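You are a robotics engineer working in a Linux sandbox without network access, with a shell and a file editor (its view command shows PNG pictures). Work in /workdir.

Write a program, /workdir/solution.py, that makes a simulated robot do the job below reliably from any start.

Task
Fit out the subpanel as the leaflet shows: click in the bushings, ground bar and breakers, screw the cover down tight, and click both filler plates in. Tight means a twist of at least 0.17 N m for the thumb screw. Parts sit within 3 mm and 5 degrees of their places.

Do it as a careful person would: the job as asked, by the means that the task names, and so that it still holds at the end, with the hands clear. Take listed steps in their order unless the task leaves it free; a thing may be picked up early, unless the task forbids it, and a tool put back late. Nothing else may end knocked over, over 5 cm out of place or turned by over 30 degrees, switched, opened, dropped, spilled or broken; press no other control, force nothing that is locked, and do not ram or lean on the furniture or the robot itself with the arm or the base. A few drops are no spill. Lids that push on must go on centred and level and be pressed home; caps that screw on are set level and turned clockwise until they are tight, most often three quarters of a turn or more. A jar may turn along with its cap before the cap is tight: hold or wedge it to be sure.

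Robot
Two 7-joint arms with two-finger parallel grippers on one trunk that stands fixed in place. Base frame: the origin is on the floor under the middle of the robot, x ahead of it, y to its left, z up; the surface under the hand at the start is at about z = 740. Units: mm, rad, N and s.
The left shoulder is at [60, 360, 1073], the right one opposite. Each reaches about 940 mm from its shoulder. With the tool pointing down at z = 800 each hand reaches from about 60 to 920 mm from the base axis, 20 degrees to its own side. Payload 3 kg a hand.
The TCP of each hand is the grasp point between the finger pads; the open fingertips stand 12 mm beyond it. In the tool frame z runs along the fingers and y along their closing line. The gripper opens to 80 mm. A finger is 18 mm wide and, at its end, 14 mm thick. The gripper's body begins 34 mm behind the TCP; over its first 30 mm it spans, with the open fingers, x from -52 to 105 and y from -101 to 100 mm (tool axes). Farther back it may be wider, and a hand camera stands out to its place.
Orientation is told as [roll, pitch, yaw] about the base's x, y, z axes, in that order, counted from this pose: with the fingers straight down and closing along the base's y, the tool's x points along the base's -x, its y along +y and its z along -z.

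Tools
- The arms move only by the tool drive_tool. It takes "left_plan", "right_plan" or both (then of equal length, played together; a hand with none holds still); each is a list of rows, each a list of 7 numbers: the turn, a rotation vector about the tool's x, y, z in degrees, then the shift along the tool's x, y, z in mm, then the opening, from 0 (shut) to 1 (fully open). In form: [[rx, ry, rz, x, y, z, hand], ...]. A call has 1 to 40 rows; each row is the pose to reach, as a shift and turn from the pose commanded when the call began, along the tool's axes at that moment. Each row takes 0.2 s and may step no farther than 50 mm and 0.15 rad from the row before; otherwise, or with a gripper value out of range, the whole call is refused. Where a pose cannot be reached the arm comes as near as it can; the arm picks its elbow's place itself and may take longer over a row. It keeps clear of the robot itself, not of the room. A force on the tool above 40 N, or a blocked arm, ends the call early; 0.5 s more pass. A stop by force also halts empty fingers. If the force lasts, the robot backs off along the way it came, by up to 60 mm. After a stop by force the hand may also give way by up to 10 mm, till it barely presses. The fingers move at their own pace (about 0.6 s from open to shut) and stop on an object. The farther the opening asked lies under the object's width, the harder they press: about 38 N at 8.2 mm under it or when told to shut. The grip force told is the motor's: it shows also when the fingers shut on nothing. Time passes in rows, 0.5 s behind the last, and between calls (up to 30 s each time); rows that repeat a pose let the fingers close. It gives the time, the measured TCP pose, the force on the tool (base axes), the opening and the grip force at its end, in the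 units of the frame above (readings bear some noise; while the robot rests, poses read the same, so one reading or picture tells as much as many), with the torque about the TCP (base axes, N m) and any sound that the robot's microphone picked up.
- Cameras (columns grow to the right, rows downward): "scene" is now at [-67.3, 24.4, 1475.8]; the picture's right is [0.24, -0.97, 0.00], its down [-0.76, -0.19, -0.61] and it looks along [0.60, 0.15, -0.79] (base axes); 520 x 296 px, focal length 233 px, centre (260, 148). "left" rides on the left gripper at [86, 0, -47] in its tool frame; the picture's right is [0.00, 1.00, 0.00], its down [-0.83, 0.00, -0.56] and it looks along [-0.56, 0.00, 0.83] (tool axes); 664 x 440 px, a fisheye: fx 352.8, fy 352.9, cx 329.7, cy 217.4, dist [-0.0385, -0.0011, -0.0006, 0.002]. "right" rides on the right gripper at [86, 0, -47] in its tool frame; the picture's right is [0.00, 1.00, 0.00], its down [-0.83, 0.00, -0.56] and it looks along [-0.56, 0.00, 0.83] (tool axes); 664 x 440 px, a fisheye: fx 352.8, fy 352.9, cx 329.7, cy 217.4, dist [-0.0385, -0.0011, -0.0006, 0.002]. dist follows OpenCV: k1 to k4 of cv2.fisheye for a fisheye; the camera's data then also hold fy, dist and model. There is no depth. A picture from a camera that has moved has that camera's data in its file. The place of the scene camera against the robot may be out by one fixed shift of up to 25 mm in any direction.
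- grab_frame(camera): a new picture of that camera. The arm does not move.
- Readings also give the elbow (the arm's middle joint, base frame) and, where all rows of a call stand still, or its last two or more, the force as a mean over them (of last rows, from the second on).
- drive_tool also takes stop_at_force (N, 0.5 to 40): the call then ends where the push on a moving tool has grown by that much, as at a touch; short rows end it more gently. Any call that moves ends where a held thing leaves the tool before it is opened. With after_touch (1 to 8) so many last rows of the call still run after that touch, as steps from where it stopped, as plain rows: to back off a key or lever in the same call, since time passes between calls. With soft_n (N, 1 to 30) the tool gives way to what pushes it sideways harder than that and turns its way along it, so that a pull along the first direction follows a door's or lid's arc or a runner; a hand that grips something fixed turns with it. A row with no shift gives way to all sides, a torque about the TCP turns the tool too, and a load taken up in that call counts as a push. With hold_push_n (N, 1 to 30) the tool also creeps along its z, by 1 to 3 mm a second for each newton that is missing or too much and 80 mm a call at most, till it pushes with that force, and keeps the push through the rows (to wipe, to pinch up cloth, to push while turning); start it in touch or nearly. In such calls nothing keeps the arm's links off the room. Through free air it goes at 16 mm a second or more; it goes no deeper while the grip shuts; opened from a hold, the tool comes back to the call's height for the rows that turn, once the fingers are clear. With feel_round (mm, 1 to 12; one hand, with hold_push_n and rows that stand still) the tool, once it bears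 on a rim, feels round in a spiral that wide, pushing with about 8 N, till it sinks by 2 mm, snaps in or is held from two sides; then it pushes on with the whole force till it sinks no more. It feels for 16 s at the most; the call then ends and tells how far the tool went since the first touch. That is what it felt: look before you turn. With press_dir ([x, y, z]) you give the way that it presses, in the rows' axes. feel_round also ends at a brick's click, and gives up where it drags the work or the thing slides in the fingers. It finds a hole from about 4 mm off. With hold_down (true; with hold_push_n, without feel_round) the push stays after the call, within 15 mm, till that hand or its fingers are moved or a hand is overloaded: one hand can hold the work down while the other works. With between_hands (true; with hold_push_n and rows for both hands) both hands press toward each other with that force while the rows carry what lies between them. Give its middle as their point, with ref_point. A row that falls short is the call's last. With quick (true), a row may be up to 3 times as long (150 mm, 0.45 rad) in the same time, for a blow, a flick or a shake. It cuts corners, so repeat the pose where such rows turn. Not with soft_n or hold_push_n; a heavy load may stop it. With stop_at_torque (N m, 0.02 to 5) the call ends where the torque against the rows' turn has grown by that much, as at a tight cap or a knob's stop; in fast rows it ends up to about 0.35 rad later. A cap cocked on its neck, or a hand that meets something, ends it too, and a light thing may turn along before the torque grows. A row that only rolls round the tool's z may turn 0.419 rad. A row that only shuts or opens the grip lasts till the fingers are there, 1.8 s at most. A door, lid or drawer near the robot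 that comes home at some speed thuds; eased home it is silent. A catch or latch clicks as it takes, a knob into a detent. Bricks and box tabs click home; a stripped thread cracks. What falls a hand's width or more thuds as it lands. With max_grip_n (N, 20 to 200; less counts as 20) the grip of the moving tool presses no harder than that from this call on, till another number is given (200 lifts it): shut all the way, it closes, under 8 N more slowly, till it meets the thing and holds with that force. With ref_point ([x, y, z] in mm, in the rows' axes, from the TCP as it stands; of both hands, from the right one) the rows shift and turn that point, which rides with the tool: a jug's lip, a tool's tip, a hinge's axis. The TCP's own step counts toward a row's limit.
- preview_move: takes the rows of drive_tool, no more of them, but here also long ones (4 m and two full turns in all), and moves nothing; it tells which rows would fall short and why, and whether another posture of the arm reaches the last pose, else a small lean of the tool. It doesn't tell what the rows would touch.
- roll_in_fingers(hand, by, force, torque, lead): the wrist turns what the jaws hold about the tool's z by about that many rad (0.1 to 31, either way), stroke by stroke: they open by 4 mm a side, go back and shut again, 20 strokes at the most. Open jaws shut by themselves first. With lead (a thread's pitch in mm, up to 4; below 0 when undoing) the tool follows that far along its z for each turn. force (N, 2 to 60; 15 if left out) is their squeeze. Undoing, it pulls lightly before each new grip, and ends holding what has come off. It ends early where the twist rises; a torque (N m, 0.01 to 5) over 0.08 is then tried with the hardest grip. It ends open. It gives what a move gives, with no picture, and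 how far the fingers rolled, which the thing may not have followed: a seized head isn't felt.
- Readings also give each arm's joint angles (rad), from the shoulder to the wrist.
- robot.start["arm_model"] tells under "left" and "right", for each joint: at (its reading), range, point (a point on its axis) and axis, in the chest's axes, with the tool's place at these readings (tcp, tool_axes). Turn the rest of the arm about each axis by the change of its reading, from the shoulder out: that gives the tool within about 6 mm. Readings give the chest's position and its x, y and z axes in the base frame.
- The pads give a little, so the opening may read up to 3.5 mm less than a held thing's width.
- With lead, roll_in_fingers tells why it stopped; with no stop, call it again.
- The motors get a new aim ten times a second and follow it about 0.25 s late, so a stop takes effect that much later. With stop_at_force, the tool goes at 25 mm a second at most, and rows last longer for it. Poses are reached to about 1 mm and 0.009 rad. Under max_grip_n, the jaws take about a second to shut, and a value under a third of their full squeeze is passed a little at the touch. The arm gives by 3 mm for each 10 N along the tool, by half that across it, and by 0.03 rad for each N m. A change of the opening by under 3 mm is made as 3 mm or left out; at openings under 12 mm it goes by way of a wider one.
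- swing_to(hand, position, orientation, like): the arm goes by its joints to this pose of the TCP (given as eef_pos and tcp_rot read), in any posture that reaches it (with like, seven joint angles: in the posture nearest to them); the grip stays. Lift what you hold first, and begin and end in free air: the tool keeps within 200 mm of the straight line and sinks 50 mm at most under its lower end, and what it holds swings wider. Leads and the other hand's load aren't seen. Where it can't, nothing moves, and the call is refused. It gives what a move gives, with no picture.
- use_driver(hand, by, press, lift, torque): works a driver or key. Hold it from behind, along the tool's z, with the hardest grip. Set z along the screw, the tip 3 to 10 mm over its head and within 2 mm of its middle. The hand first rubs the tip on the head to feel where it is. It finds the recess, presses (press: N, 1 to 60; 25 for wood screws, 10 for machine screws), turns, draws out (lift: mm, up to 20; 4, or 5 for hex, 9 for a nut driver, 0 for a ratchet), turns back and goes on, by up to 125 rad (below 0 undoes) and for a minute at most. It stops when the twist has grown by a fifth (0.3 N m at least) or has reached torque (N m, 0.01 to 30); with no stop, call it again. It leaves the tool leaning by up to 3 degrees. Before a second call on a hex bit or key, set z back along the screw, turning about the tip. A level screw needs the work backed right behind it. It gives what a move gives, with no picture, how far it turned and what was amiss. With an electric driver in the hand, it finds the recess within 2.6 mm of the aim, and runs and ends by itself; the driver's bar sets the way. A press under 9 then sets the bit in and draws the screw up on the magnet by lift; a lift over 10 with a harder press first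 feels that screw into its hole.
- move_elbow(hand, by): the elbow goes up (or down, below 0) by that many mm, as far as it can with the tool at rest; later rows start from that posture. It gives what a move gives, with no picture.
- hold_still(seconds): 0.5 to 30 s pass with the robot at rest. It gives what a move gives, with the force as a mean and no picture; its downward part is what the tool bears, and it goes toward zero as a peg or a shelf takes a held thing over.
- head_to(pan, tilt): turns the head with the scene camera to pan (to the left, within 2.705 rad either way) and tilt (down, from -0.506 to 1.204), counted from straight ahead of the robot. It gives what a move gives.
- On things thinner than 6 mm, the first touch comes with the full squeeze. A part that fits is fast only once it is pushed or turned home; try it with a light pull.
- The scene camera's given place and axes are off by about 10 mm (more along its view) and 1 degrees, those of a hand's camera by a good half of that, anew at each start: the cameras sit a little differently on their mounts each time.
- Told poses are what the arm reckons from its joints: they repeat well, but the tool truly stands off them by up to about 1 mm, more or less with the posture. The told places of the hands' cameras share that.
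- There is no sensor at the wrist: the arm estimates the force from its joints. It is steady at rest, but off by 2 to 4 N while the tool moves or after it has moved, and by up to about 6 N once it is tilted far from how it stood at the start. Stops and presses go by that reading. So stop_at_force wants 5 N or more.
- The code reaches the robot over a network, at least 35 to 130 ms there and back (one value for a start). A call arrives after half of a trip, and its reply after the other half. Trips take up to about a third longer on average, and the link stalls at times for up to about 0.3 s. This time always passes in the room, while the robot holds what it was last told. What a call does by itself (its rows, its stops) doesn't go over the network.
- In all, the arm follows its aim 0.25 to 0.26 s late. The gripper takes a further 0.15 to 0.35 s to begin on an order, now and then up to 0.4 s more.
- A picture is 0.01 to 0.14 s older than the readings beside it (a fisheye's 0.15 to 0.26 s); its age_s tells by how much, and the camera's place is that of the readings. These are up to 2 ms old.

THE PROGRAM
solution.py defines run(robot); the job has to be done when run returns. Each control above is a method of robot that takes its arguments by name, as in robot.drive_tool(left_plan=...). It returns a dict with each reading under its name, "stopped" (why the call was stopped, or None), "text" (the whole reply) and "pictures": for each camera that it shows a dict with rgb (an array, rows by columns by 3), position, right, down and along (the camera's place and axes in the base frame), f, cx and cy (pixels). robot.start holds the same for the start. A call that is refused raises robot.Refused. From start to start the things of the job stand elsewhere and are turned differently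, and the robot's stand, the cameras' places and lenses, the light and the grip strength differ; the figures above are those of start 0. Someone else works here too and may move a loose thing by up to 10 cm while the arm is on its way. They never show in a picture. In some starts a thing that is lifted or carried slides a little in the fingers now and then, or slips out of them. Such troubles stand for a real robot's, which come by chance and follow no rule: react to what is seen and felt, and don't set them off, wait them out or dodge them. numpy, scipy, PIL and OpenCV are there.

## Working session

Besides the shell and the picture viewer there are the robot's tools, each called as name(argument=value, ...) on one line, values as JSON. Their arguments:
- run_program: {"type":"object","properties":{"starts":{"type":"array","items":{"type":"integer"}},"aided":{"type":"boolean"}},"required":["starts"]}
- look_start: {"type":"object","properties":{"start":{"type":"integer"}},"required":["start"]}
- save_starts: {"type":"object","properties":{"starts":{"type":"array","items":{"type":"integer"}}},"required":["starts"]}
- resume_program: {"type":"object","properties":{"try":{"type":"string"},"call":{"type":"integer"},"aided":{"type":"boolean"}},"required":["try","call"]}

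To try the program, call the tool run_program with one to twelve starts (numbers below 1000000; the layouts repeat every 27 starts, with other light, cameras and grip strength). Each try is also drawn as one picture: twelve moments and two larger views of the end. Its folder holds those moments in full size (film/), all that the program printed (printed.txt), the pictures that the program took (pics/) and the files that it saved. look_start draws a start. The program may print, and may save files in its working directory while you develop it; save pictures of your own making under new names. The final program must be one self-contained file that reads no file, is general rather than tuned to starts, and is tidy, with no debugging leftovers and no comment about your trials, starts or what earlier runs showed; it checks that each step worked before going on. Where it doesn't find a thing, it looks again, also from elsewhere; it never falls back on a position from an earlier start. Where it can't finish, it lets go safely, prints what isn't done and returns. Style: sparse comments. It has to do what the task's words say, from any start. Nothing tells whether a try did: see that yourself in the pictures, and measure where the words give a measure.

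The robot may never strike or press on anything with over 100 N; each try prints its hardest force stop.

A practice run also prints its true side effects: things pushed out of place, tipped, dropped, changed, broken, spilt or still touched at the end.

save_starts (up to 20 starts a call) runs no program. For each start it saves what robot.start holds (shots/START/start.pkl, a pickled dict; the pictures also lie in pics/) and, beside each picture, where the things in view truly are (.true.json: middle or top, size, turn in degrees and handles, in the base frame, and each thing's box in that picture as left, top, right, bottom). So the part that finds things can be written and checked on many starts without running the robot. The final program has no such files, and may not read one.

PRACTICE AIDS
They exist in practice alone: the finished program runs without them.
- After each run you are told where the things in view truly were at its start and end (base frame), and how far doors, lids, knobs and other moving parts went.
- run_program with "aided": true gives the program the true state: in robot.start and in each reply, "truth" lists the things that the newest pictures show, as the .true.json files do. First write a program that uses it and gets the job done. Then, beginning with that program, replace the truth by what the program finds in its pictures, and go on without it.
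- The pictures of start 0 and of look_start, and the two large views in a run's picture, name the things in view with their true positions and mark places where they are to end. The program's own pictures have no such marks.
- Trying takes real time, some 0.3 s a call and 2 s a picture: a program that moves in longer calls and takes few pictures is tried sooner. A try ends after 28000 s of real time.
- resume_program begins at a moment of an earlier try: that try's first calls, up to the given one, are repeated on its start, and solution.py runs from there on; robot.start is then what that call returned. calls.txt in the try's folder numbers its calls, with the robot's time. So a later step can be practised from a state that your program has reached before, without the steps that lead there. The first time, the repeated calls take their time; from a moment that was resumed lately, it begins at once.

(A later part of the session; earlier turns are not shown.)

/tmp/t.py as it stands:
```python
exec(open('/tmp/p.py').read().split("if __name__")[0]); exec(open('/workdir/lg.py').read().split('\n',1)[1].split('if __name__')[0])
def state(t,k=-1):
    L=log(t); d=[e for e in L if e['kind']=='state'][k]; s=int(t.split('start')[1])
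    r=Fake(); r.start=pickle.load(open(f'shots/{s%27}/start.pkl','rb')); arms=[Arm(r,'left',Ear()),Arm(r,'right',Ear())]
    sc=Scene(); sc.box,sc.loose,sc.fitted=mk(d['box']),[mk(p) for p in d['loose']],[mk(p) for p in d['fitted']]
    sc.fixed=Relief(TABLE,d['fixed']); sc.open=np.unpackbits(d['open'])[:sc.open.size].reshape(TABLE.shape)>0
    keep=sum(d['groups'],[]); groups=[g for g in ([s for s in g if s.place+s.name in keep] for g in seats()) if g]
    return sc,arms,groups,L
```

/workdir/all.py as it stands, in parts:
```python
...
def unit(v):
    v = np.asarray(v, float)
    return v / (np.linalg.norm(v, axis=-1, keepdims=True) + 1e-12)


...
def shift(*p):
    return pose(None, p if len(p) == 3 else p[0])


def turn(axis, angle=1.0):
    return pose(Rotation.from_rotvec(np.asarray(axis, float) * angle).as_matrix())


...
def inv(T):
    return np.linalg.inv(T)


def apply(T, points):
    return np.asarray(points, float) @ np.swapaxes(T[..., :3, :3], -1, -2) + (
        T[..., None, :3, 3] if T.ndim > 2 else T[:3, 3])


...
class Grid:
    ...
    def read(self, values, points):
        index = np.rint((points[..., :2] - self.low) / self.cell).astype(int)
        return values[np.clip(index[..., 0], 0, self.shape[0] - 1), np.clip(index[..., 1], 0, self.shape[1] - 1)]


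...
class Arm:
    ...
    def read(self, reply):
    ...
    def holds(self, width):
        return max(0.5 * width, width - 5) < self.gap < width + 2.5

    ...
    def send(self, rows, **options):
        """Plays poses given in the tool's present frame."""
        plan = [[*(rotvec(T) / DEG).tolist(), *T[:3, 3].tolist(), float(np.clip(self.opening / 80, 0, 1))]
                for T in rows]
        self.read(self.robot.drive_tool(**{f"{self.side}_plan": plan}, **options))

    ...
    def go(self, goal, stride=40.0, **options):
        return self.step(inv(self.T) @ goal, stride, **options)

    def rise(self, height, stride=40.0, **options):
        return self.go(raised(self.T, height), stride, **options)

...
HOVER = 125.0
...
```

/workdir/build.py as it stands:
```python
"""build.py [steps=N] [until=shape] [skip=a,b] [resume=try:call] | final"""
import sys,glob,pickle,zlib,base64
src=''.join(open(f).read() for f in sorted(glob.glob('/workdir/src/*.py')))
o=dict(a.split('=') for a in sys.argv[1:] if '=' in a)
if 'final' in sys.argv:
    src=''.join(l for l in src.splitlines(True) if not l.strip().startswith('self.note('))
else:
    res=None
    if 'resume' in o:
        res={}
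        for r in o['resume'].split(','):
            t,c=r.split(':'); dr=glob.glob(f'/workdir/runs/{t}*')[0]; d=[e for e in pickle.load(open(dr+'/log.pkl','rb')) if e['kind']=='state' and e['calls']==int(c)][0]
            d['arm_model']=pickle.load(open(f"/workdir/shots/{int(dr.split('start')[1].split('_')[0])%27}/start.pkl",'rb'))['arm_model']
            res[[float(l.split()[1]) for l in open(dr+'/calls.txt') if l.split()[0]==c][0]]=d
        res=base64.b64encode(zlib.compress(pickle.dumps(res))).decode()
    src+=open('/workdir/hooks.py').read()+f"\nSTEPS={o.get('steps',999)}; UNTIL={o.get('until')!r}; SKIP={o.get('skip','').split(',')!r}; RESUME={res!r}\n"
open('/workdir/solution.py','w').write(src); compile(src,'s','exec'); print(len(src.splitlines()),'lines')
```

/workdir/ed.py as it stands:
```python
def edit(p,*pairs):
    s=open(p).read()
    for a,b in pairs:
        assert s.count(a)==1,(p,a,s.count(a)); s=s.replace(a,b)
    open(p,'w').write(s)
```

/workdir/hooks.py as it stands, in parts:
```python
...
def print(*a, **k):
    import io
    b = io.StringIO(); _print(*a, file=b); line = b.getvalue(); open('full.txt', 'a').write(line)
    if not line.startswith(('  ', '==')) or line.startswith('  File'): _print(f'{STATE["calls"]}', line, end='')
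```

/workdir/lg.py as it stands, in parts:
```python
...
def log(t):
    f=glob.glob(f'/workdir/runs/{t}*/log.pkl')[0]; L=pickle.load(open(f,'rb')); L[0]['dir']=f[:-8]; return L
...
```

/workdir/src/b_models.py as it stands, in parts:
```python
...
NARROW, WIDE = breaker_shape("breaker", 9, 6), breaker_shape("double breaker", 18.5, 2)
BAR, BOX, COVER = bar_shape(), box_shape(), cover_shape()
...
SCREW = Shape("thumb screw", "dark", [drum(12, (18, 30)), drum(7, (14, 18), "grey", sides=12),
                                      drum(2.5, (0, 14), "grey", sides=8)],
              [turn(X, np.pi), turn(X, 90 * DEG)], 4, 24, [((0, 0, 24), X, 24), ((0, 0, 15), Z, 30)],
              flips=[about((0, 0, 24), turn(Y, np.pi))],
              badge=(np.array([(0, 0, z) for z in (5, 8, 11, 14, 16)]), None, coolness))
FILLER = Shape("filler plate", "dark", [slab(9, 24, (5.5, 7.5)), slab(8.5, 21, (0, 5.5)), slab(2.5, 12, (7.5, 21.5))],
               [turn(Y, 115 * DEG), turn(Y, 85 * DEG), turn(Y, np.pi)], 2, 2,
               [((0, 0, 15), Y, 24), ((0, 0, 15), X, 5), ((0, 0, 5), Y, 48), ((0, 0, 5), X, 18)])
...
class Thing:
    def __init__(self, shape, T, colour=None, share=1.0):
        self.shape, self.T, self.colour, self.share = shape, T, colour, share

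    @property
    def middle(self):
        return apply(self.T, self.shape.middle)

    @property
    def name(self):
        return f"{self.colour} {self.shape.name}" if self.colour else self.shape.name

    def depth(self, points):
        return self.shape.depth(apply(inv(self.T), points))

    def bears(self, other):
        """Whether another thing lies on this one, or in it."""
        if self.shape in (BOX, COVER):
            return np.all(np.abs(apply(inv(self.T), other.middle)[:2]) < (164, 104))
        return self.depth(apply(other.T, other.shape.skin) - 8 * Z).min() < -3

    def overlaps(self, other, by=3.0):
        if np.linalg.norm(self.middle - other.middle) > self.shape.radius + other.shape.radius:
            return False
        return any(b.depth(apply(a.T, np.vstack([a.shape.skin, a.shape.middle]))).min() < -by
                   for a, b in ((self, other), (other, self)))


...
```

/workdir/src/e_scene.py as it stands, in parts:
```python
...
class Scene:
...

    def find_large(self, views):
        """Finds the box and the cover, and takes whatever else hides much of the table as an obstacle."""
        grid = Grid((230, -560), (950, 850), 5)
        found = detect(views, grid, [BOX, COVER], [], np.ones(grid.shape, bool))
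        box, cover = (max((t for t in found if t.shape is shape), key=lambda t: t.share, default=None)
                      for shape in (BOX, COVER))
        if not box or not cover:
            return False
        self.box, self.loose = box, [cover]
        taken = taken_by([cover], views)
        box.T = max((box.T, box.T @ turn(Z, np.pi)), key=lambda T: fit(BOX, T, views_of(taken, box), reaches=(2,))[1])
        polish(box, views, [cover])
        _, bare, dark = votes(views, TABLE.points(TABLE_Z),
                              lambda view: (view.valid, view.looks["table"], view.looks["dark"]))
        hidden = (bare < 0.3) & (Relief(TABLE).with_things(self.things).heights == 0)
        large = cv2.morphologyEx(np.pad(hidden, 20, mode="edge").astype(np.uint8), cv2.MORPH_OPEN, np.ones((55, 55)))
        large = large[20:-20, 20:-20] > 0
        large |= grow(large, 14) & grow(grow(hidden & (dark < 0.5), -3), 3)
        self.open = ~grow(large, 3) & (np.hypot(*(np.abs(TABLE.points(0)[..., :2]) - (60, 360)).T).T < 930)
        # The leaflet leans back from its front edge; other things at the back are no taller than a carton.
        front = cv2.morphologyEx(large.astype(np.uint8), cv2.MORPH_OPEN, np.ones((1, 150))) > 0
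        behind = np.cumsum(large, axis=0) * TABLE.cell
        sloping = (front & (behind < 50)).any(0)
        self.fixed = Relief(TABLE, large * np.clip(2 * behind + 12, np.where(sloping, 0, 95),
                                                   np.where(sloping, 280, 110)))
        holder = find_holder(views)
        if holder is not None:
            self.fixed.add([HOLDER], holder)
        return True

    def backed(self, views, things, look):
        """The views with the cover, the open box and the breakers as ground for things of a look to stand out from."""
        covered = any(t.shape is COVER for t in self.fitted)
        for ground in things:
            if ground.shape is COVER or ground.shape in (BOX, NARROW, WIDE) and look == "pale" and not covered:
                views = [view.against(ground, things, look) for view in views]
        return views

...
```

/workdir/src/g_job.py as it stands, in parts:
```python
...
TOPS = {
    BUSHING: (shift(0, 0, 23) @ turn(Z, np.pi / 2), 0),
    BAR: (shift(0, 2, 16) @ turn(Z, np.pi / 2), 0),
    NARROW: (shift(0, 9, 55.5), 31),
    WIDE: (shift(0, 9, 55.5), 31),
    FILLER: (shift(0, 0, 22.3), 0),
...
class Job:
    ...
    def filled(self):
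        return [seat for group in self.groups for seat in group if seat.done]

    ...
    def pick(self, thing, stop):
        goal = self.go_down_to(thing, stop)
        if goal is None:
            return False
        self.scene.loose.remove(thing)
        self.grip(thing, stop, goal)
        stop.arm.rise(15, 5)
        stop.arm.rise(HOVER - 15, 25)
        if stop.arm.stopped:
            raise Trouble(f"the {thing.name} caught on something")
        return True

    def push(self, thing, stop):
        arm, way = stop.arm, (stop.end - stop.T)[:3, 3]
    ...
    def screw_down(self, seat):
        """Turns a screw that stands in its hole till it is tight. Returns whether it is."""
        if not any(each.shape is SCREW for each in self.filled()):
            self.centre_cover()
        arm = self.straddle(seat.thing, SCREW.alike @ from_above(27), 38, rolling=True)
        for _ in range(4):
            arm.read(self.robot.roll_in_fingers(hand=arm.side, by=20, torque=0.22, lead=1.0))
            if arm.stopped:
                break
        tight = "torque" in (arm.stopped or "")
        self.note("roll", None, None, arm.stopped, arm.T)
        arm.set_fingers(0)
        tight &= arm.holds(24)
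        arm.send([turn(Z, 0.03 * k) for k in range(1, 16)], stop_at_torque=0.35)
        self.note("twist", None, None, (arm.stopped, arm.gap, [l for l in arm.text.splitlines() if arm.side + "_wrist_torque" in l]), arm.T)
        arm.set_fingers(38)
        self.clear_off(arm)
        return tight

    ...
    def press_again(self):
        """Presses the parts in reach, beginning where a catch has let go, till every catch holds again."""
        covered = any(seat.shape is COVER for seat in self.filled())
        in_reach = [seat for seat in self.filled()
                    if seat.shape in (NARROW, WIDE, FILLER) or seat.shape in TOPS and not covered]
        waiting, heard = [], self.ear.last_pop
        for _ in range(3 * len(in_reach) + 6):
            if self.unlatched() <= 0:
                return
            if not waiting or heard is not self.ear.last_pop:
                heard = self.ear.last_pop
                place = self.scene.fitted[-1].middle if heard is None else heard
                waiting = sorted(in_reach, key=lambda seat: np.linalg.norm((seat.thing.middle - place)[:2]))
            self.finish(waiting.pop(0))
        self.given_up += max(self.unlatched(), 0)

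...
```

```bash
cd /workdir; for r in 039_start125 039_start127 042_start144 045_start152; do echo "## $r"; grep -v '^  File' runs/$r/full.txt | grep -m1 -B22 -A3 "screw is not fast" | grep -E "pick thumb|install|feel|round|roll_in|not fast|twist|slipped|thud" | tail -9 | cut -c1-150; done; sed -n '/^def fit(/,/^def agreement/p' src/c_vision.py; grep -n "^FREE\|^BOX\b\|^COVER\b" -A3 src/*.py | cut -c1-170 | head -30
```

```text
## 039_start125
  pick thumb screw right [712. -68. 770.] tilt 22 w 24 
  install  right [670. 221. 833.] tilt 22 w 24 corner 1
   [1223|123] feel 4.3 [-0.1 -0.4  4.3] [0. 0. 0.]
   [1224|123] round -4.1 [-1.3 -0.5 -4.1] [0. 0. 0.]
      [1237] roll_in_fingers stopped: the grip shut on nothing [672.9 227.1 835.3]
   [1239|123] twist (None, 0.0, ['left_wrist_torque: [0.14, 0.16, -0.15]']) [-146.6   82.2   95.6]
the thumb screw is not fast in corner 1
      [1249] roll_in_fingers stopped: the jaws are shut, and hold nothing [673.5 226.1 836.2]
   [1251|123] twist (None, 0.0, ['left_wrist_torque: [0.14, 0.08, -0.02]']) [-145.    83.    96.5]
## 039_start127
   [845|61] roll the twist at the wrist rose to the torque asked for [142.5  82.9  88.1]
   [847|61] twist ('stopped in row 3 (right hand): the torque grew by the amount asked; the commanded pose is now the measured one', 23.8, ['right_wri
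  pick thumb screw right [ 614. -150.  767.] tilt 22 w 24 
  install  right [716. 170. 830.] tilt 22 w 24 corner 1
   [869|62] feel 0.5 [-0.3  0.5  0.5] [0. 0. 0.]
   [889|62] twist (None, 28.9, ['left_wrist_torque: [0.27, -0.37, -0.11]']) [-144.    79.6   94.2]
the thumb screw is not fast in corner 1
      [900] roll_in_fingers stopped: the grip shut on nothing [723.6 174.4 837.5]
   [902|62] twist (None, 16.0, ['left_wrist_torque: [0.25, 0.07, 0.08]']) [-144.1   83.7   97.6]
## 042_start144
## 045_start152
  pick thumb screw right [710. -69. 776.] tilt 22 w 24 
  install  right [671. 220. 837.] tilt 22 w 24 corner 1
   [952|76] feel 4.7 [ 0.1 -0.3  4.7] [0. 0. 0.]
   [953|76] round -1.0 [-2.  -0.4 -1. ] [0. 0. 0.]
      [968] roll_in_fingers stopped: the grip shut on nothing [672.2 227.6 842.8]
   [970|76] twist (None, 0.0, ['left_wrist_torque: [-0.3, 0.51, 0.21]']) [-147.7   81.3  103.2]
the thumb screw is not fast in corner 1
      [980] roll_in_fingers stopped: the jaws are shut, and hold nothing [673.2 226.1 837.1]
   [982|76] twist (None, 0.0, ['left_wrist_torque: [-0.43, 0.37, 0.22]']) [-146.2   81.7   97.1]
def fit(shape, T, taken, freedom=PLANAR, reaches=(6, 3, 1.5)):
    """Moves a shape till its outline lies on the edges in the views, which map to the pixels that other
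    things take up. Returns the pose and the share of the outline that then lies on an edge."""
    share = 0.0
    for reach in reaches:
        rows = np.vstack([np.zeros((0, 9))] + [find_edges(shape, T, view, reach, taken) for view in taken])
        good = rows[np.isfinite(rows[:, 6])]
        if len(good) < 8:
            return T, 0.0
        middle, gap, pixel = apply(T, shape.middle), good[:, 6], good[:, 7]
        A = np.c_[np.cross(good[:, :3] - middle, good[:, 3:6]), good[:, 3:6]] @ freedom
        steady = freedom.T @ np.diag([shape.radius ** 2] * 3 + [1] * 3) @ freedom * (8 if shape.round else 1)
        A, steady = np.c_[A, pixel], np.pad(steady * 0.3, (0, 1)) + np.diag([0] * len(steady) + [30])
        step = np.zeros(A.shape[1])
        for scale in (1, 0.7, 0.5, 0.35, 0.35):
            weight = 1 / (1 + ((gap - A @ step) / (scale * max(reach * 0.6, 1.2))) ** 2) ** 2 / (0.3 + pixel) ** 2
            step = np.linalg.solve(A.T @ (A * weight[:, None]) + steady, A.T @ (weight * gap))
        T = about(middle, twist(freedom @ step[:-1])) @ T
        share = np.sum(np.abs(gap - A @ step) < 0.5 + 0.7 * pixel) / np.sum(1 - 0.8 * rows[:, 8])
    return T, share


def agreement(shape, T, taken):grep: runs/042_start144/full.txt: No such file or directory
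```

```bash
cd /workdir; export OMP_NUM_THREADS=1; grep -n -A4 "^COVER\b\|^BOX\b" src/b_models.py | cut -c1-150 | head -14; python - <<'E'
from ed import edit
edit('src/g_job.py',("""        stop.arm.rise(15, 5)
        stop.arm.rise(HOVER - 15, 25)
        if stop.arm.stopped:
""","""        stop.arm.rise(15, 5)
        outward = self.scene.out_from_cover(thing)
        if outward.any():
            stop.arm.go(shift(9 * outward + 5 * Z) @ stop.arm.T, 5)
        stop.arm.rise(HOVER - 15, 25)
        if stop.arm.stopped:
"""),("""        tight &= arm.holds(24)
        arm.send([turn(Z, 0.03 * k) for k in range(1, 16)], stop_at_torque=0.35)
""","""        if arm.holds(24):
            arm.send([turn(Z, 0.03 * k) for k in range(1, 16)], stop_at_torque=0.35)
        else:       # it has fallen over, and another try would knock it away
            tight, seat.tries = False, seat.tries + 1
"""),("""        covered = any(seat.shape is COVER for seat in self.filled())
        in_reach = [seat for seat in self.filled()
                    if seat.shape in (NARROW, WIDE, FILLER) or seat.shape in TOPS and not covered]
""","""        in_reach = [seat for seat in self.filled()
                    if seat.shape in (NARROW, WIDE, FILLER) or seat.shape in TOPS and not self.scene.covered]
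"""))
edit('src/e_scene.py',("""    def find_large(self, views):
""","""    @property
    def covered(self):
        return any(t.shape is COVER for t in self.fitted)

    def out_from_cover(self, thing):
        \"\"\"The way out from under the fitted cover's edge for a thing close beside the box; else zero.\"\"\"
        place = apply(inv(self.box.T), thing.middle)[:2]
        beyond = np.abs(place) - (160, 100)
        near = self.covered and beyond.max() < thing.shape.radius + 8
        return unit(self.box.T[:3, :2] @ (np.sign(place) * (beyond > 0))) * near

    def find_large(self, views):
"""),("""        covered = any(t.shape is COVER for t in self.fitted)
        for ground in things:
            if ground.shape is COVER or ground.shape in (BOX, NARROW, WIDE) and look == "pale" and not covered:
""","""        for ground in things:
            if ground.shape is COVER or ground.shape in (BOX, NARROW, WIDE) and look == "pale" and not self.covered:
"""))
E
python build.py; python - <<'E'
exec(open('/tmp/t.py').read())
print(SCREW.radius,FILLER.radius)
for run in ('039_start127','045_start152','039_start125'):
    L=log(run); n=len([e for e in L if e['kind']=='state'])
    for k in range(n):
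        sc,arms,groups,_=state(run,k)
        if sc.covered: break
    print(run,sc.box.T[:3,3].round(),[(t.name[:6],t.middle.round()[:2],apply(inv(sc.box.T),t.middle)[:2].round(),sc.out_from_cover(t).round(2)) for t in sc.loose if np.linalg.norm((t.middle-sc.box.middle)[:2])<260])
E
```

```text
2902 lines
19.209372712298546 26.16414531376861
039_start127 [640.  30. 740.] [('filler', array([841., -86.]), array([117., 202.]), array([ 0., -0.,  0.])), ('filler', array([786.,   3.]), array([ 27., 146.]), array([ 0., -0.,  0.])), ('thumb ', array([ 614., -142.]), array([172., -25.]), array([-0., -1.,  0.]))]
045_start152 [591.  80. 740.] [('filler', array([786.,  98.]), array([-19., 195.]), array([ 0., -0.,  0.])), ('filler', array([718.,  51.]), array([ 29., 127.]), array([ 1., -0.,  0.])), ('thumb ', array([705., -69.]), array([148., 115.]), array([ 1., -0.,  0.]))]
039_start125 [590.  81. 740.] [('filler', array([785.,  98.]), array([-18., 194.]), array([ 0., -0.,  0.])), ('filler', array([718.,  51.]), array([ 30., 127.]), array([ 1., -0.,  0.])), ('thumb ', array([706., -68.]), array([149., 115.]), array([ 1., -0.,  0.]))]
```

```bash
cd /workdir; python build.py final; grep -c "note\|DEBUG\|pickle" solution.py; awk 'length>120' solution.py | wc -l; sed -n '/    def screw_down/,/return tight/p' solution.py; rm -rf keep/src_056; cp -r src keep/src_056; cp solution.py keep/final_056.py
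```

```text
2797 lines
0
0
    def screw_down(self, seat):
        """Turns a screw that stands in its hole till it is tight. Returns whether it is."""
        if not any(each.shape is SCREW for each in self.filled()):
            self.centre_cover()
        arm = self.straddle(seat.thing, SCREW.alike @ from_above(27), 38, rolling=True)
        for _ in range(4):
            arm.read(self.robot.roll_in_fingers(hand=arm.side, by=20, torque=0.22, lead=1.0))
            if arm.stopped:
                break
        tight = "torque" in (arm.stopped or "")
        arm.set_fingers(0)
        if arm.holds(24):
            arm.send([turn(Z, 0.03 * k) for k in range(1, 16)], stop_at_torque=0.35)
        else:       # it has fallen over, and another try would knock it away
            tight, seat.tries = False, seat.tries + 1
        arm.set_fingers(38)
        self.clear_off(arm)
        return tight
```

run_program(starts=[204,205,206,207,208])

```text
start 204: the program ran to its end; ended at 4323 s after 2038 calls; force stops 3, the hardest at 41 N; side effects: none; picture: runs/056_start204/film.png
truly, at the start (base frame, mm): panel cover middle [620.0, 460.0, 759.0], turned 109.0 degrees; cable bushing middle [785.0, -225.0, 751.0], turned -10.0 degrees; cable bushing middle [873.0, -211.0, 751.0], turned -48.0 degrees; cable bushing middle [663.0, -105.0, 751.0], turned -110.0 degrees; cable bushing middle [788.0, -58.0, 751.0], turned 140.0 degrees; ground bar middle [727.0, 121.0, 745.0], turned -59.0 degrees; fifty amp breaker middle [738.0, -148.0, 759.0], turned -165.0 degrees; thirty amp breaker middle [444.0, -180.0, 759.0], turned -57.0 degrees; twenty amp breaker middle [635.0, -196.0, 749.0], turned 32.0 degrees; ground fault breaker middle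 [819.0, -428.0, 749.0], turned 108.0 degrees; fifteen amp breaker middle [558.0, -345.0, 749.0], turned 89.0 degrees; twenty amp breaker middle [723.0, -308.0, 749.0], turned -60.0 degrees; ground fault breaker middle [403.0, -381.0, 749.0], turned 24.0 degrees; fifteen amp breaker middle [310.0, -245.0, 749.0], turned 86.0 degrees; thumb screw middle [636.0, -402.0, 755.0], turned -97.0 degrees; thumb screw middle [461.0, -307.0, 755.0], turned 109.0 degrees
truly, at the end (base frame, mm): panel cover middle [590.0, 80.0, 820.0], turned -90.0 degrees; fifty amp breaker middle [590.0, 175.0, 799.0], turned -90.0 degrees; thirty amp breaker middle [590.0, 137.0, 799.0], turned -90.0 degrees; twenty amp breaker middle [590.0, 52.0, 799.0], turned -90.0 degrees; ground fault breaker middle [590.0, 90.0, 799.0], turned -90.0 degrees; fifteen amp breaker middle [590.0, 14.0, 799.0], turned -90.0 degrees; twenty amp breaker middle [590.0, 109.0, 799.0], turned -90.0 degrees; ground fault breaker middle [590.0, 32.0, 799.0], turned -90.0 degrees; fifteen amp breaker middle [590.0, 71.0, 799.0], turned -90.0 degrees; thumb screw middle [507.0, 223.0, 813.0], turned -56.0 degrees; thumb screw middle [507.0, -63.0, 813.0], turned -141.0 degrees; thumb screw middle [673.0, -63.0, 813.0], turned -146.0 degrees; thumb screw middle [673.0, 223.0, 813.0], turned 174.0 degrees; filler plate middle [590.0, -6.0, 816.0], turned -89.0 degrees; filler plate middle [590.0, -25.0, 816.0], turned -90.0 degrees
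the bushing slipped out of the left hand
the right hand did not get hold of the bushing
the right hand did not get hold of the bushing
the orange double breaker slipped out of the right hand
the orange double breaker slipped out of the right hand
the right hand met something on its way to the orange double breaker
the orange double breaker slipped out of the right hand
the yellow breaker slipped out of the right hand
the blue breaker slipped out of the left hand
the yellow breaker slipped out of the right hand

start 205: the program ran to its end; ended at 2480 s after 1082 calls; force stops 0; side effects: none; picture: runs/056_start205/film.png
truly, at the start (base frame, mm): panel cover middle [597.0, 442.0, 759.0], turned 73.0 degrees; cable bushing middle [700.0, -367.0, 751.0], turned -21.0 degrees; cable bushing middle [770.0, -246.0, 751.0], turned -53.0 degrees; cable bushing middle [799.0, -96.0, 751.0], turned 42.0 degrees; cable bushing middle [748.0, -308.0, 751.0], turned -20.0 degrees; ground bar middle [722.0, 163.0, 745.0], turned -112.0 degrees; fifty amp breaker middle [421.0, -457.0, 759.0], turned 83.0 degrees; thirty amp breaker middle [535.0, -195.0, 773.0], turned -93.0 degrees; twenty amp breaker middle [641.0, -220.0, 749.0], turned -161.0 degrees; ground fault breaker middle [433.0, -117.0, 749.0], turned 140.0 degrees; fifteen amp breaker middle [737.0, -474.0, 749.0], turned -115.0 degrees; twenty amp breaker middle [893.0, -269.0, 749.0], turned -168.0 degrees; ground fault breaker middle [367.0, -332.0, 749.0], turned 179.0 degrees; fifteen amp breaker middle [309.0, -122.0, 749.0], turned -146.0 degrees; thumb screw middle [560.0, -421.0, 755.0], turned -139.0 degrees; thumb screw middle [620.0, -348.0, 755.0], turned 10.0 degrees
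truly, at the end (base frame, mm): panel cover middle [590.0, 30.0, 820.0], turned -90.0 degrees; fifty amp breaker middle [590.0, 125.0, 799.0], turned -90.0 degrees; thirty amp breaker middle [590.0, 87.0, 799.0], turned -90.0 degrees; twenty amp breaker middle [590.0, 2.0, 799.0], turned -90.0 degrees; ground fault breaker middle [590.0, -18.0, 799.0], turned -90.0 degrees; fifteen amp breaker middle [590.0, -36.0, 799.0], turned -90.0 degrees; twenty amp breaker middle [590.0, 59.0, 799.0], turned -90.0 degrees; ground fault breaker middle [590.0, 40.0, 799.0], turned -91.0 degrees; fifteen amp breaker middle [590.0, 21.0, 799.0], turned -90.0 degrees; thumb screw middle [507.0, 173.0, 813.0], turned 51.0 degrees; thumb screw middle [507.0, -113.0, 813.0], turned 138.0 degrees; thumb screw middle [673.0, 173.0, 813.0], turned -168.0 degrees; thumb screw middle [673.0, -113.0, 813.0], turned -27.0 degrees; filler plate middle [590.0, -55.0, 816.0], turned -90.0 degrees; filler plate middle [590.0, -74.0, 816.0], turned -90.0 degrees

start 206: the program ran to its end; ended at 2821 s after 1239 calls; force stops 1, the hardest at 43 N; side effects: none; picture: runs/056_start206/film.png
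truly, at the start (base frame, mm): panel cover middle [522.0, 422.0, 759.0], turned 153.0 degrees; cable bushing middle [815.0, -335.0, 751.0], turned 98.0 degrees; cable bushing middle [378.0, -146.0, 751.0], turned -54.0 degrees; cable bushing middle [710.0, -15.0, 751.0], turned 159.0 degrees; cable bushing middle [774.0, -178.0, 751.0], turned -131.0 degrees; ground bar middle [792.0, 244.0, 745.0], turned 131.0 degrees; fifty amp breaker middle [659.0, -312.0, 773.0], turned -86.0 degrees; thirty amp breaker middle [463.0, -117.0, 759.0], turned 86.0 degrees; twenty amp breaker middle [712.0, -441.0, 749.0], turned -63.0 degrees; ground fault breaker middle [620.0, -125.0, 750.0], turned -71.0 degrees; fifteen amp breaker middle [548.0, -300.0, 749.0], turned -15.0 degrees; twenty amp breaker middle [366.0, -271.0, 749.0], turned 105.0 degrees; ground fault breaker middle [542.0, -221.0, 773.0], turned -87.0 degrees; fifteen amp breaker middle [664.0, -213.0, 749.0], turned 139.0 degrees; thumb screw middle [801.0, -94.0, 755.0], turned 52.0 degrees; thumb screw middle [859.0, -215.0, 755.0], turned -35.0 degrees
truly, at the end (base frame, mm): panel cover middle [590.0, 80.0, 820.0], turned -90.0 degrees; fifty amp breaker middle [590.0, 175.0, 799.0], turned -90.0 degrees; thirty amp breaker middle [590.0, 138.0, 799.0], turned -90.0 degrees; twenty amp breaker middle [590.0, 51.0, 799.0], turned -90.0 degrees; ground fault breaker middle [590.0, 33.0, 799.0], turned -90.0 degrees; fifteen amp breaker middle [590.0, 71.0, 799.0], turned -90.0 degrees; twenty amp breaker middle [590.0, 109.0, 799.0], turned -90.0 degrees; ground fault breaker middle [590.0, 89.0, 799.0], turned -90.0 degrees; fifteen amp breaker middle [590.0, 13.0, 799.0], turned -90.0 degrees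; thumb screw middle [507.0, 223.0, 813.0], turned 42.0 degrees; thumb screw middle [673.0, -63.0, 813.0], turned -88.0 degrees; thumb screw middle [673.0, 223.0, 813.0], turned -22.0 degrees; thumb screw middle [507.0, -63.0, 813.0], turned 58.0 degrees; filler plate middle [590.0, -6.0, 816.0], turned -90.0 degrees; filler plate middle [590.0, -25.0, 816.0], turned 90.0 degrees
the red breaker slipped out of the right hand
the blue breaker slipped out of the right hand
the blue breaker slipped out of the right hand
the red breaker slipped out of the left hand
the blue breaker slipped out of the left hand

start 207: the program ran to its end; ended at 2679 s after 1177 calls; force stops 0; side effects: none; picture: runs/056_start207/film.png
truly, at the start (base frame, mm): panel cover middle [593.0, 373.0, 759.0], turned -10.0 degrees; cable bushing middle [768.0, -120.0, 751.0], turned -84.0 degrees; cable bushing middle [428.0, -337.0, 751.0], turned 127.0 degrees; cable bushing middle [860.0, -419.0, 751.0], turned -131.0 degrees; cable bushing middle [631.0, -198.0, 751.0], turned 154.0 degrees; ground bar middle [775.0, 140.0, 745.0], turned -77.0 degrees; fifty amp breaker middle [672.0, -372.0, 759.0], turned -74.0 degrees; thirty amp breaker middle [505.0, -193.0, 759.0], turned 103.0 degrees; twenty amp breaker middle [672.0, -275.0, 749.0], turned 21.0 degrees; ground fault breaker middle [771.0, -278.0, 749.0], turned 115.0 degrees; fifteen amp breaker middle [540.0, -289.0, 749.0], turned 132.0 degrees; twenty amp breaker middle [339.0, -340.0, 749.0], turned -175.0 degrees; ground fault breaker middle [591.0, -498.0, 749.0], turned 6.0 degrees; fifteen amp breaker middle [437.0, -477.0, 749.0], turned -149.0 degrees; thumb screw middle [723.0, 137.0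, 755.0], turned -15.0 degrees; thumb screw middle [752.0, -196.0, 755.0], turned -33.0 degrees
truly, at the end (base frame, mm): panel cover middle [590.0, 30.0, 820.0], turned -90.0 degrees; fifty amp breaker middle [590.0, 125.0, 799.0], turned -90.0 degrees; thirty amp breaker middle [590.0, 87.0, 799.0], turned -90.0 degrees; twenty amp breaker middle [590.0, 1.0, 799.0], turned -90.0 degrees; ground fault breaker middle [590.0, -17.0, 799.0], turned -90.0 degrees; fifteen amp breaker middle [590.0, -36.0, 799.0], turned -90.0 degrees; twenty amp breaker middle [590.0, 59.0, 799.0], turned -90.0 degrees; ground fault breaker middle [590.0, 39.0, 799.0], turned -90.0 degrees; fifteen amp breaker middle [590.0, 20.0, 799.0], turned -90.0 degrees; thumb screw middle [507.0, -113.0, 813.0], turned 26.0 degrees; thumb screw middle [673.0, -113.0, 813.0], turned -129.0 degrees; thumb screw middle [673.0, 173.0, 813.0], turned 165.0 degrees; thumb screw middle [507.0, 173.0, 813.0], turned 90.0 degrees; filler plate middle [590.0, -55.0, 816.0], turned 90.0 degrees; filler plate middle [590.0, -74.0, 816.0], turned -90.0 degrees

start 208: the program ran to its end; ended at 2807 s after 1188 calls; force stops 1, the hardest at 45 N; side effects: none; picture: runs/056_start208/film.png
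truly, at the start (base frame, mm): panel cover middle [565.0, 431.0, 759.0], turned 138.0 degrees; cable bushing middle [502.0, -221.0, 751.0], turned 55.0 degrees; cable bushing middle [820.0, -293.0, 751.0], turned 79.0 degrees; cable bushing middle [933.0, -247.0, 751.0], turned 172.0 degrees; cable bushing middle [713.0, -431.0, 751.0], turned -130.0 degrees; ground bar middle [793.0, 236.0, 748.0], turned -80.0 degrees; fifty amp breaker middle [607.0, -356.0, 759.0], turned 36.0 degrees; thirty amp breaker middle [433.0, -130.0, 759.0], turned 170.0 degrees; twenty amp breaker middle [587.0, -510.0, 749.0], turned 13.0 degrees; ground fault breaker middle [668.0, -203.0, 749.0], turned -71.0 degrees; fifteen amp breaker middle [726.0, -503.0, 749.0], turned 110.0 degrees; twenty amp breaker middle [490.0, -336.0, 749.0], turned -170.0 degrees; ground fault breaker middle [778.0, -168.0, 749.0], turned 114.0 degrees; fifteen amp breaker middle [711.0, -267.0, 749.0], turned 109.0 degrees; thumb screw middle [906.0, -342.0, 755.0], turned -11.0 degrees; thumb screw middle [615.0, -143.0, 755.0], turned 23.0 degrees
truly, at the end (base frame, mm): panel cover middle [640.0, 30.0, 820.0], turned -90.0 degrees; fifty amp breaker middle [640.0, 125.0, 799.0], turned -90.0 degrees; thirty amp breaker middle [640.0, 87.0, 799.0], turned -90.0 degrees; twenty amp breaker middle [640.0, 59.0, 799.0], turned -90.0 degrees; ground fault breaker middle [640.0, -18.0, 799.0], turned -90.0 degrees; fifteen amp breaker middle [640.0, 21.0, 799.0], turned -90.0 degrees; twenty amp breaker middle [640.0, 2.0, 799.0], turned -90.0 degrees; ground fault breaker middle [640.0, 39.0, 799.0], turned -90.0 degrees; fifteen amp breaker middle [640.0, -36.0, 799.0], turned -90.0 degrees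; thumb screw middle [557.0, -113.0, 813.0], turned -92.0 degrees; thumb screw middle [723.0, 173.0, 813.0], turned 56.0 degrees; thumb screw middle [723.0, -113.0, 813.0], turned -31.0 degrees; thumb screw middle [557.0, 173.0, 813.0], turned 70.0 degrees; filler plate middle [640.0, -74.0, 816.0], turned -90.0 degrees; filler plate middle [640.0, -55.0, 816.0], turned -90.0 degrees
```

```bash
cd /workdir; cmp solution.py keep/final_056.py && echo same
```

```text
same
```

run_program(starts=[209,210,211,212,213])

```text
start 209: the program ran to its end; ended at 3481 s after 1568 calls; force stops 1, the hardest at 40 N; side effects: none; picture: runs/057_start209/film.png
truly, at the start (base frame, mm): panel cover middle [516.0, 392.0, 759.0], turned 135.0 degrees; cable bushing middle [789.0, -328.0, 751.0], turned 172.0 degrees; cable bushing middle [430.0, -403.0, 751.0], turned 176.0 degrees; cable bushing middle [898.0, -396.0, 751.0], turned -10.0 degrees; cable bushing middle [787.0, -239.0, 751.0], turned 160.0 degrees; ground bar middle [759.0, 156.0, 745.0], turned 69.0 degrees; fifty amp breaker middle [570.0, -222.0, 760.0], turned -90.0 degrees; thirty amp breaker middle [740.0, -40.0, 773.0], turned 2.0 degrees; twenty amp breaker middle [392.0, -206.0, 749.0], turned 51.0 degrees; ground fault breaker middle [633.0, -481.0, 749.0], turned -22.0 degrees; fifteen amp breaker middle [454.0, -504.0, 749.0], turned 118.0 degrees; twenty amp breaker middle [794.0, -145.0, 749.0], turned 122.0 degrees; ground fault breaker middle [417.0, -316.0, 749.0], turned -55.0 degrees; fifteen amp breaker middle [761.0, -535.0, 749.0], turned -72.0 degrees; thumb screw middle [714.0, -180.0, 755.0], turned 14.0 degrees; thumb screw middle [911.0, -290.0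, 755.0], turned 82.0 degrees
truly, at the end (base frame, mm): panel cover middle [590.0, -21.0, 820.0], turned -90.0 degrees; fifty amp breaker middle [590.0, 75.0, 799.0], turned -90.0 degrees; thirty amp breaker middle [590.0, 37.0, 799.0], turned -90.0 degrees; twenty amp breaker middle [590.0, -48.0, 799.0], turned -90.0 degrees; ground fault breaker middle [590.0, -11.0, 799.0], turned -90.0 degrees; fifteen amp breaker middle [590.0, -29.0, 799.0], turned -90.0 degrees; twenty amp breaker middle [590.0, 9.0, 799.0], turned -90.0 degrees; ground fault breaker middle [590.0, -67.0, 799.0], turned -90.0 degrees; fifteen amp breaker middle [590.0, -86.0, 799.0], turned -90.0 degrees; thumb screw middle [507.0, -163.0, 813.0], turned 135.0 degrees; thumb screw middle [673.0, 123.0, 813.0], turned 140.0 degrees; thumb screw middle [673.0, -163.0, 813.0], turned -31.0 degrees; thumb screw middle [507.0, 123.0, 813.0], turned -67.0 degrees; filler plate middle [589.0, -125.0, 816.0], turned 90.0 degrees; filler plate middle [590.0, -106.0, 816.0], turned -90.0 degrees
the ground bar slipped out of the left hand
the blue breaker slipped out of the right hand
the blue breaker slipped out of the right hand
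the blue breaker slipped out of the left hand
the filler plate slipped out of the right hand
the filler plate slipped out of the left hand
the filler plate slipped out of the right hand
the filler plate slipped out of the right hand

start 210: the program ran to its end; ended at 3016 s after 1341 calls; force stops 0; side effects: none; picture: runs/057_start210/film.png
truly, at the start (base frame, mm): panel cover middle [514.0, 544.0, 759.0], turned -154.0 degrees; cable bushing middle [692.0, -317.0, 751.0], turned 67.0 degrees; cable bushing middle [734.0, 23.0, 751.0], turned -87.0 degrees; cable bushing middle [651.0, -15.0, 751.0], turned -94.0 degrees; cable bushing middle [774.0, -166.0, 751.0], turned 53.0 degrees; ground bar middle [719.0, 199.0, 745.0], turned -70.0 degrees; fifty amp breaker middle [547.0, -57.0, 759.0], turned -65.0 degrees; thirty amp breaker middle [360.0, -170.0, 759.0], turned 66.0 degrees; twenty amp breaker middle [473.0, -194.0, 749.0], turned 123.0 degrees; ground fault breaker middle [377.0, 9.0, 749.0], turned -20.0 degrees; fifteen amp breaker middle [696.0, -78.0, 749.0], turned 133.0 degrees; twenty amp breaker middle [423.0, 135.0, 749.0], turned 43.0 degrees; ground fault breaker middle [578.0, -317.0, 749.0], turned -100.0 degrees; fifteen amp breaker middle [812.0, -315.0, 749.0], turned 118.0 degrees; thumb screw middle [750.0, 73.0, 755.0], turned 26.0 degrees; thumb screw middle [891.0, -77.0, 752.0], turned -84.0 degrees
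truly, at the end (base frame, mm): panel cover middle [590.0, 180.0, 820.0], turned -90.0 degrees; cable bushing middle [661.0, 90.0, 756.0], turned -109.0 degrees; fifty amp breaker middle [590.0, 275.0, 799.0], turned -90.0 degrees; thirty amp breaker middle [590.0, 237.0, 799.0], turned -90.0 degrees; twenty amp breaker middle [590.0, 209.0, 799.0], turned -90.0 degrees; ground fault breaker middle [590.0, 189.0, 799.0], turned -90.0 degrees; fifteen amp breaker middle [590.0, 114.0, 799.0], turned -90.0 degrees; twenty amp breaker middle [590.0, 151.0, 799.0], turned -90.0 degrees; ground fault breaker middle [590.0, 133.0, 799.0], turned -90.0 degrees; fifteen amp breaker middle [590.0, 170.0, 799.0], turned -90.0 degrees; thumb screw middle [673.0, 37.0, 813.0], turned 164.0 degrees; thumb screw middle [673.0, 323.0, 813.0], turned -43.0 degrees; thumb screw middle [507.0, 37.0, 813.0], turned -101.0 degrees; thumb screw middle [507.0, 323.0, 813.0], turned 48.0 degrees; filler plate middle [590.0, 94.0, 816.0], turned -90.0 degrees; filler plate middle [590.0, 75.0, 816.0], turned 90.0 degrees
the bushing slipped out of the right hand
the left hand met something on its way to the green double breaker
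the red breaker slipped out of the right hand
the yellow breaker slipped out of the right hand
the thumb screw does not go into corner 3

start 211: the program ran to its end; ended at 3229 s after 1385 calls; force stops 4, the hardest at 43 N; side effects: none; picture: runs/057_start211/film.png
truly, at the start (base frame, mm): panel cover middle [611.0, 397.0, 759.0], turned -171.0 degrees; cable bushing middle [791.0, -120.0, 751.0], turned -19.0 degrees; cable bushing middle [739.0, -82.0, 751.0], turned -5.0 degrees; cable bushing middle [876.0, -405.0, 751.0], turned 22.0 degrees; cable bushing middle [529.0, -380.0, 751.0], turned 78.0 degrees; ground bar middle [753.0, 9.0, 745.0], turned 75.0 degrees; fifty amp breaker middle [727.0, -330.0, 759.0], turned -168.0 degrees; thirty amp breaker middle [393.0, -14.0, 759.0], turned 95.0 degrees; twenty amp breaker middle [644.0, -180.0, 749.0], turned 101.0 degrees; ground fault breaker middle [631.0, -282.0, 749.0], turned -78.0 degrees; fifteen amp breaker middle [443.0, -365.0, 749.0], turned -32.0 degrees; twenty amp breaker middle [359.0, -223.0, 749.0], turned 126.0 degrees; ground fault breaker middle [686.0, -441.0, 749.0], turned 126.0 degrees; fifteen amp breaker middle [891.0, -250.0, 749.0], turned 9.0 degrees; thumb screw middle [780.0, -405.0, 755.0], turned -67.0 degrees; thumb screw middle [490.0, -210.0, 755.0], turned -9.0 degrees
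truly, at the end (base frame, mm): panel cover middle [591.0, 80.0, 820.0], turned -90.0 degrees; fifty amp breaker middle [590.0, 175.0, 799.0], turned -90.0 degrees; thirty amp breaker middle [590.0, 137.0, 799.0], turned -90.0 degrees; twenty amp breaker middle [590.0, 52.0, 799.0], turned -90.0 degrees; ground fault breaker middle [590.0, 90.0, 799.0], turned -90.0 degrees; fifteen amp breaker middle [590.0, 70.0, 799.0], turned -90.0 degrees; twenty amp breaker middle [590.0, 109.0, 799.0], turned -90.0 degrees; ground fault breaker middle [590.0, 33.0, 799.0], turned -90.0 degrees; fifteen amp breaker middle [590.0, 14.0, 799.0], turned -90.0 degrees; thumb screw middle [507.0, -63.0, 813.0], turned 98.0 degrees; thumb screw middle [507.0, 223.0, 813.0], turned -66.0 degrees; thumb screw middle [673.0, 223.0, 813.0], turned -159.0 degrees; thumb screw middle [673.0, -63.0, 813.0], turned -70.0 degrees; filler plate middle [591.0, -24.0, 816.0], turned -90.0 degrees; filler plate middle [591.0, -5.0, 816.0], turned -90.0 degrees
the green double breaker slipped out of the right hand

start 212: the program ran to its end; ended at 2434 s after 1049 calls; force stops 0; side effects: none; picture: runs/057_start212/film.png
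truly, at the start (base frame, mm): panel cover middle [620.0, 487.0, 759.0], turned -109.0 degrees; cable bushing middle [872.0, -239.0, 751.0], turned 69.0 degrees; cable bushing middle [771.0, 112.0, 751.0], turned 63.0 degrees; cable bushing middle [567.0, -315.0, 751.0], turned 42.0 degrees; cable bushing middle [465.0, -72.0, 751.0], turned -151.0 degrees; ground bar middle [772.0, 252.0, 745.0], turned 170.0 degrees; fifty amp breaker middle [634.0, -254.0, 773.0], turned -84.0 degrees; thirty amp breaker middle [455.0, 20.0, 759.0], turned 9.0 degrees; twenty amp breaker middle [747.0, -180.0, 749.0], turned 117.0 degrees; ground fault breaker middle [579.0, -427.0, 749.0], turned -143.0 degrees; fifteen amp breaker middle [379.0, -237.0, 749.0], turned -129.0 degrees; twenty amp breaker middle [668.0, -353.0, 749.0], turned -127.0 degrees; ground fault breaker middle [491.0, -195.0, 749.0], turned 92.0 degrees; fifteen amp breaker middle [630.0, -175.0, 773.0], turned -96.0 degrees; thumb screw middle [532.0, -119.0, 755.0], turned -166.0 degrees; thumb screw middle [779.0, -94.0, 752.0], turned 93.0 degrees
truly, at the end (base frame, mm): panel cover middle [590.0, 130.0, 820.0], turned -90.0 degrees; fifty amp breaker middle [590.0, 225.0, 799.0], turned -90.0 degrees; thirty amp breaker middle [590.0, 187.0, 799.0], turned -90.0 degrees; twenty amp breaker middle [590.0, 101.0, 799.0], turned -90.0 degrees; ground fault breaker middle [590.0, 140.0, 799.0], turned -90.0 degrees; fifteen amp breaker middle [590.0, 63.0, 799.0], turned -90.0 degrees; twenty amp breaker middle [590.0, 158.0, 799.0], turned -90.0 degrees; ground fault breaker middle [590.0, 83.0, 799.0], turned -90.0 degrees; fifteen amp breaker middle [590.0, 121.0, 799.0], turned -90.0 degrees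; thumb screw middle [673.0, -13.0, 813.0], turned -92.0 degrees; thumb screw middle [673.0, 273.0, 813.0], turned -47.0 degrees; thumb screw middle [507.0, -13.0, 813.0], turned -22.0 degrees; filler plate middle [590.0, 25.0, 816.0], turned -90.0 degrees; filler plate middle [590.0, 44.0, 816.0], turned -90.0 degrees

start 213: the program ran to its end; ended at 2918 s after 1261 calls; force stops 2, the hardest at 40 N; side effects: none; picture: runs/057_start213/film.png
truly, at the start (base frame, mm): panel cover middle [510.0, 492.0, 759.0], turned 143.0 degrees; cable bushing middle [663.0, -260.0, 751.0], turned -178.0 degrees; cable bushing middle [741.0, -212.0, 751.0], turned -17.0 degrees; cable bushing middle [492.0, -120.0, 751.0], turned -44.0 degrees; ground bar middle [751.0, 122.0, 745.0], turned -9.0 degrees; fifty amp breaker middle [666.0, -410.0, 759.0], turned 139.0 degrees; thirty amp breaker middle [607.0, -187.0, 759.0], turned 109.0 degrees; twenty amp breaker middle [430.0, -337.0, 749.0], turned 10.0 degrees; ground fault breaker middle [528.0, -444.0, 749.0], turned -68.0 degrees; fifteen amp breaker middle [446.0, -244.0, 749.0], turned -72.0 degrees; twenty amp breaker middle [743.0, -108.0, 749.0], turned 24.0 degrees; ground fault breaker middle [448.0, -32.0, 749.0], turned -64.0 degrees; fifteen amp breaker middle [558.0, -276.0, 749.0], turned 100.0 degrees; thumb screw middle [743.0, 58.0, 755.0], turned -156.0 degrees; thumb screw middle [641.0, -330.0, 755.0], turned -26.0 degrees; thumb screw middle [763.0, -243.0, 755.0], turned -76.0 degrees
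truly, at the end (base frame, mm): panel cover middle [590.0, 79.0, 820.0], turned -90.0 degrees; fifty amp breaker middle [590.0, 175.0, 799.0], turned -90.0 degrees; thirty amp breaker middle [590.0, 137.0, 799.0], turned -90.0 degrees; twenty amp breaker middle [590.0, 108.0, 799.0], turned -90.0 degrees; ground fault breaker middle [590.0, 90.0, 799.0], turned -90.0 degrees; fifteen amp breaker middle [590.0, 14.0, 799.0], turned -91.0 degrees; twenty amp breaker middle [590.0, 51.0, 799.0], turned -91.0 degrees; ground fault breaker middle [590.0, 33.0, 799.0], turned -91.0 degrees; fifteen amp breaker middle [590.0, 71.0, 799.0], turned -90.0 degrees; thumb screw middle [673.0, 223.0, 813.0], turned -16.0 degrees; thumb screw middle [507.0, -63.0, 813.0], turned -118.0 degrees; thumb screw middle [673.0, -63.0, 813.0], turned 65.0 degrees; thumb screw middle [507.0, 223.0, 813.0], turned 98.0 degrees; filler plate middle [589.0, -25.0, 816.0], turned -90.0 degrees; filler plate middle [590.0, -6.0, 816.0], turned 89.0 degrees
the left hand did not get hold of the ground bar
```

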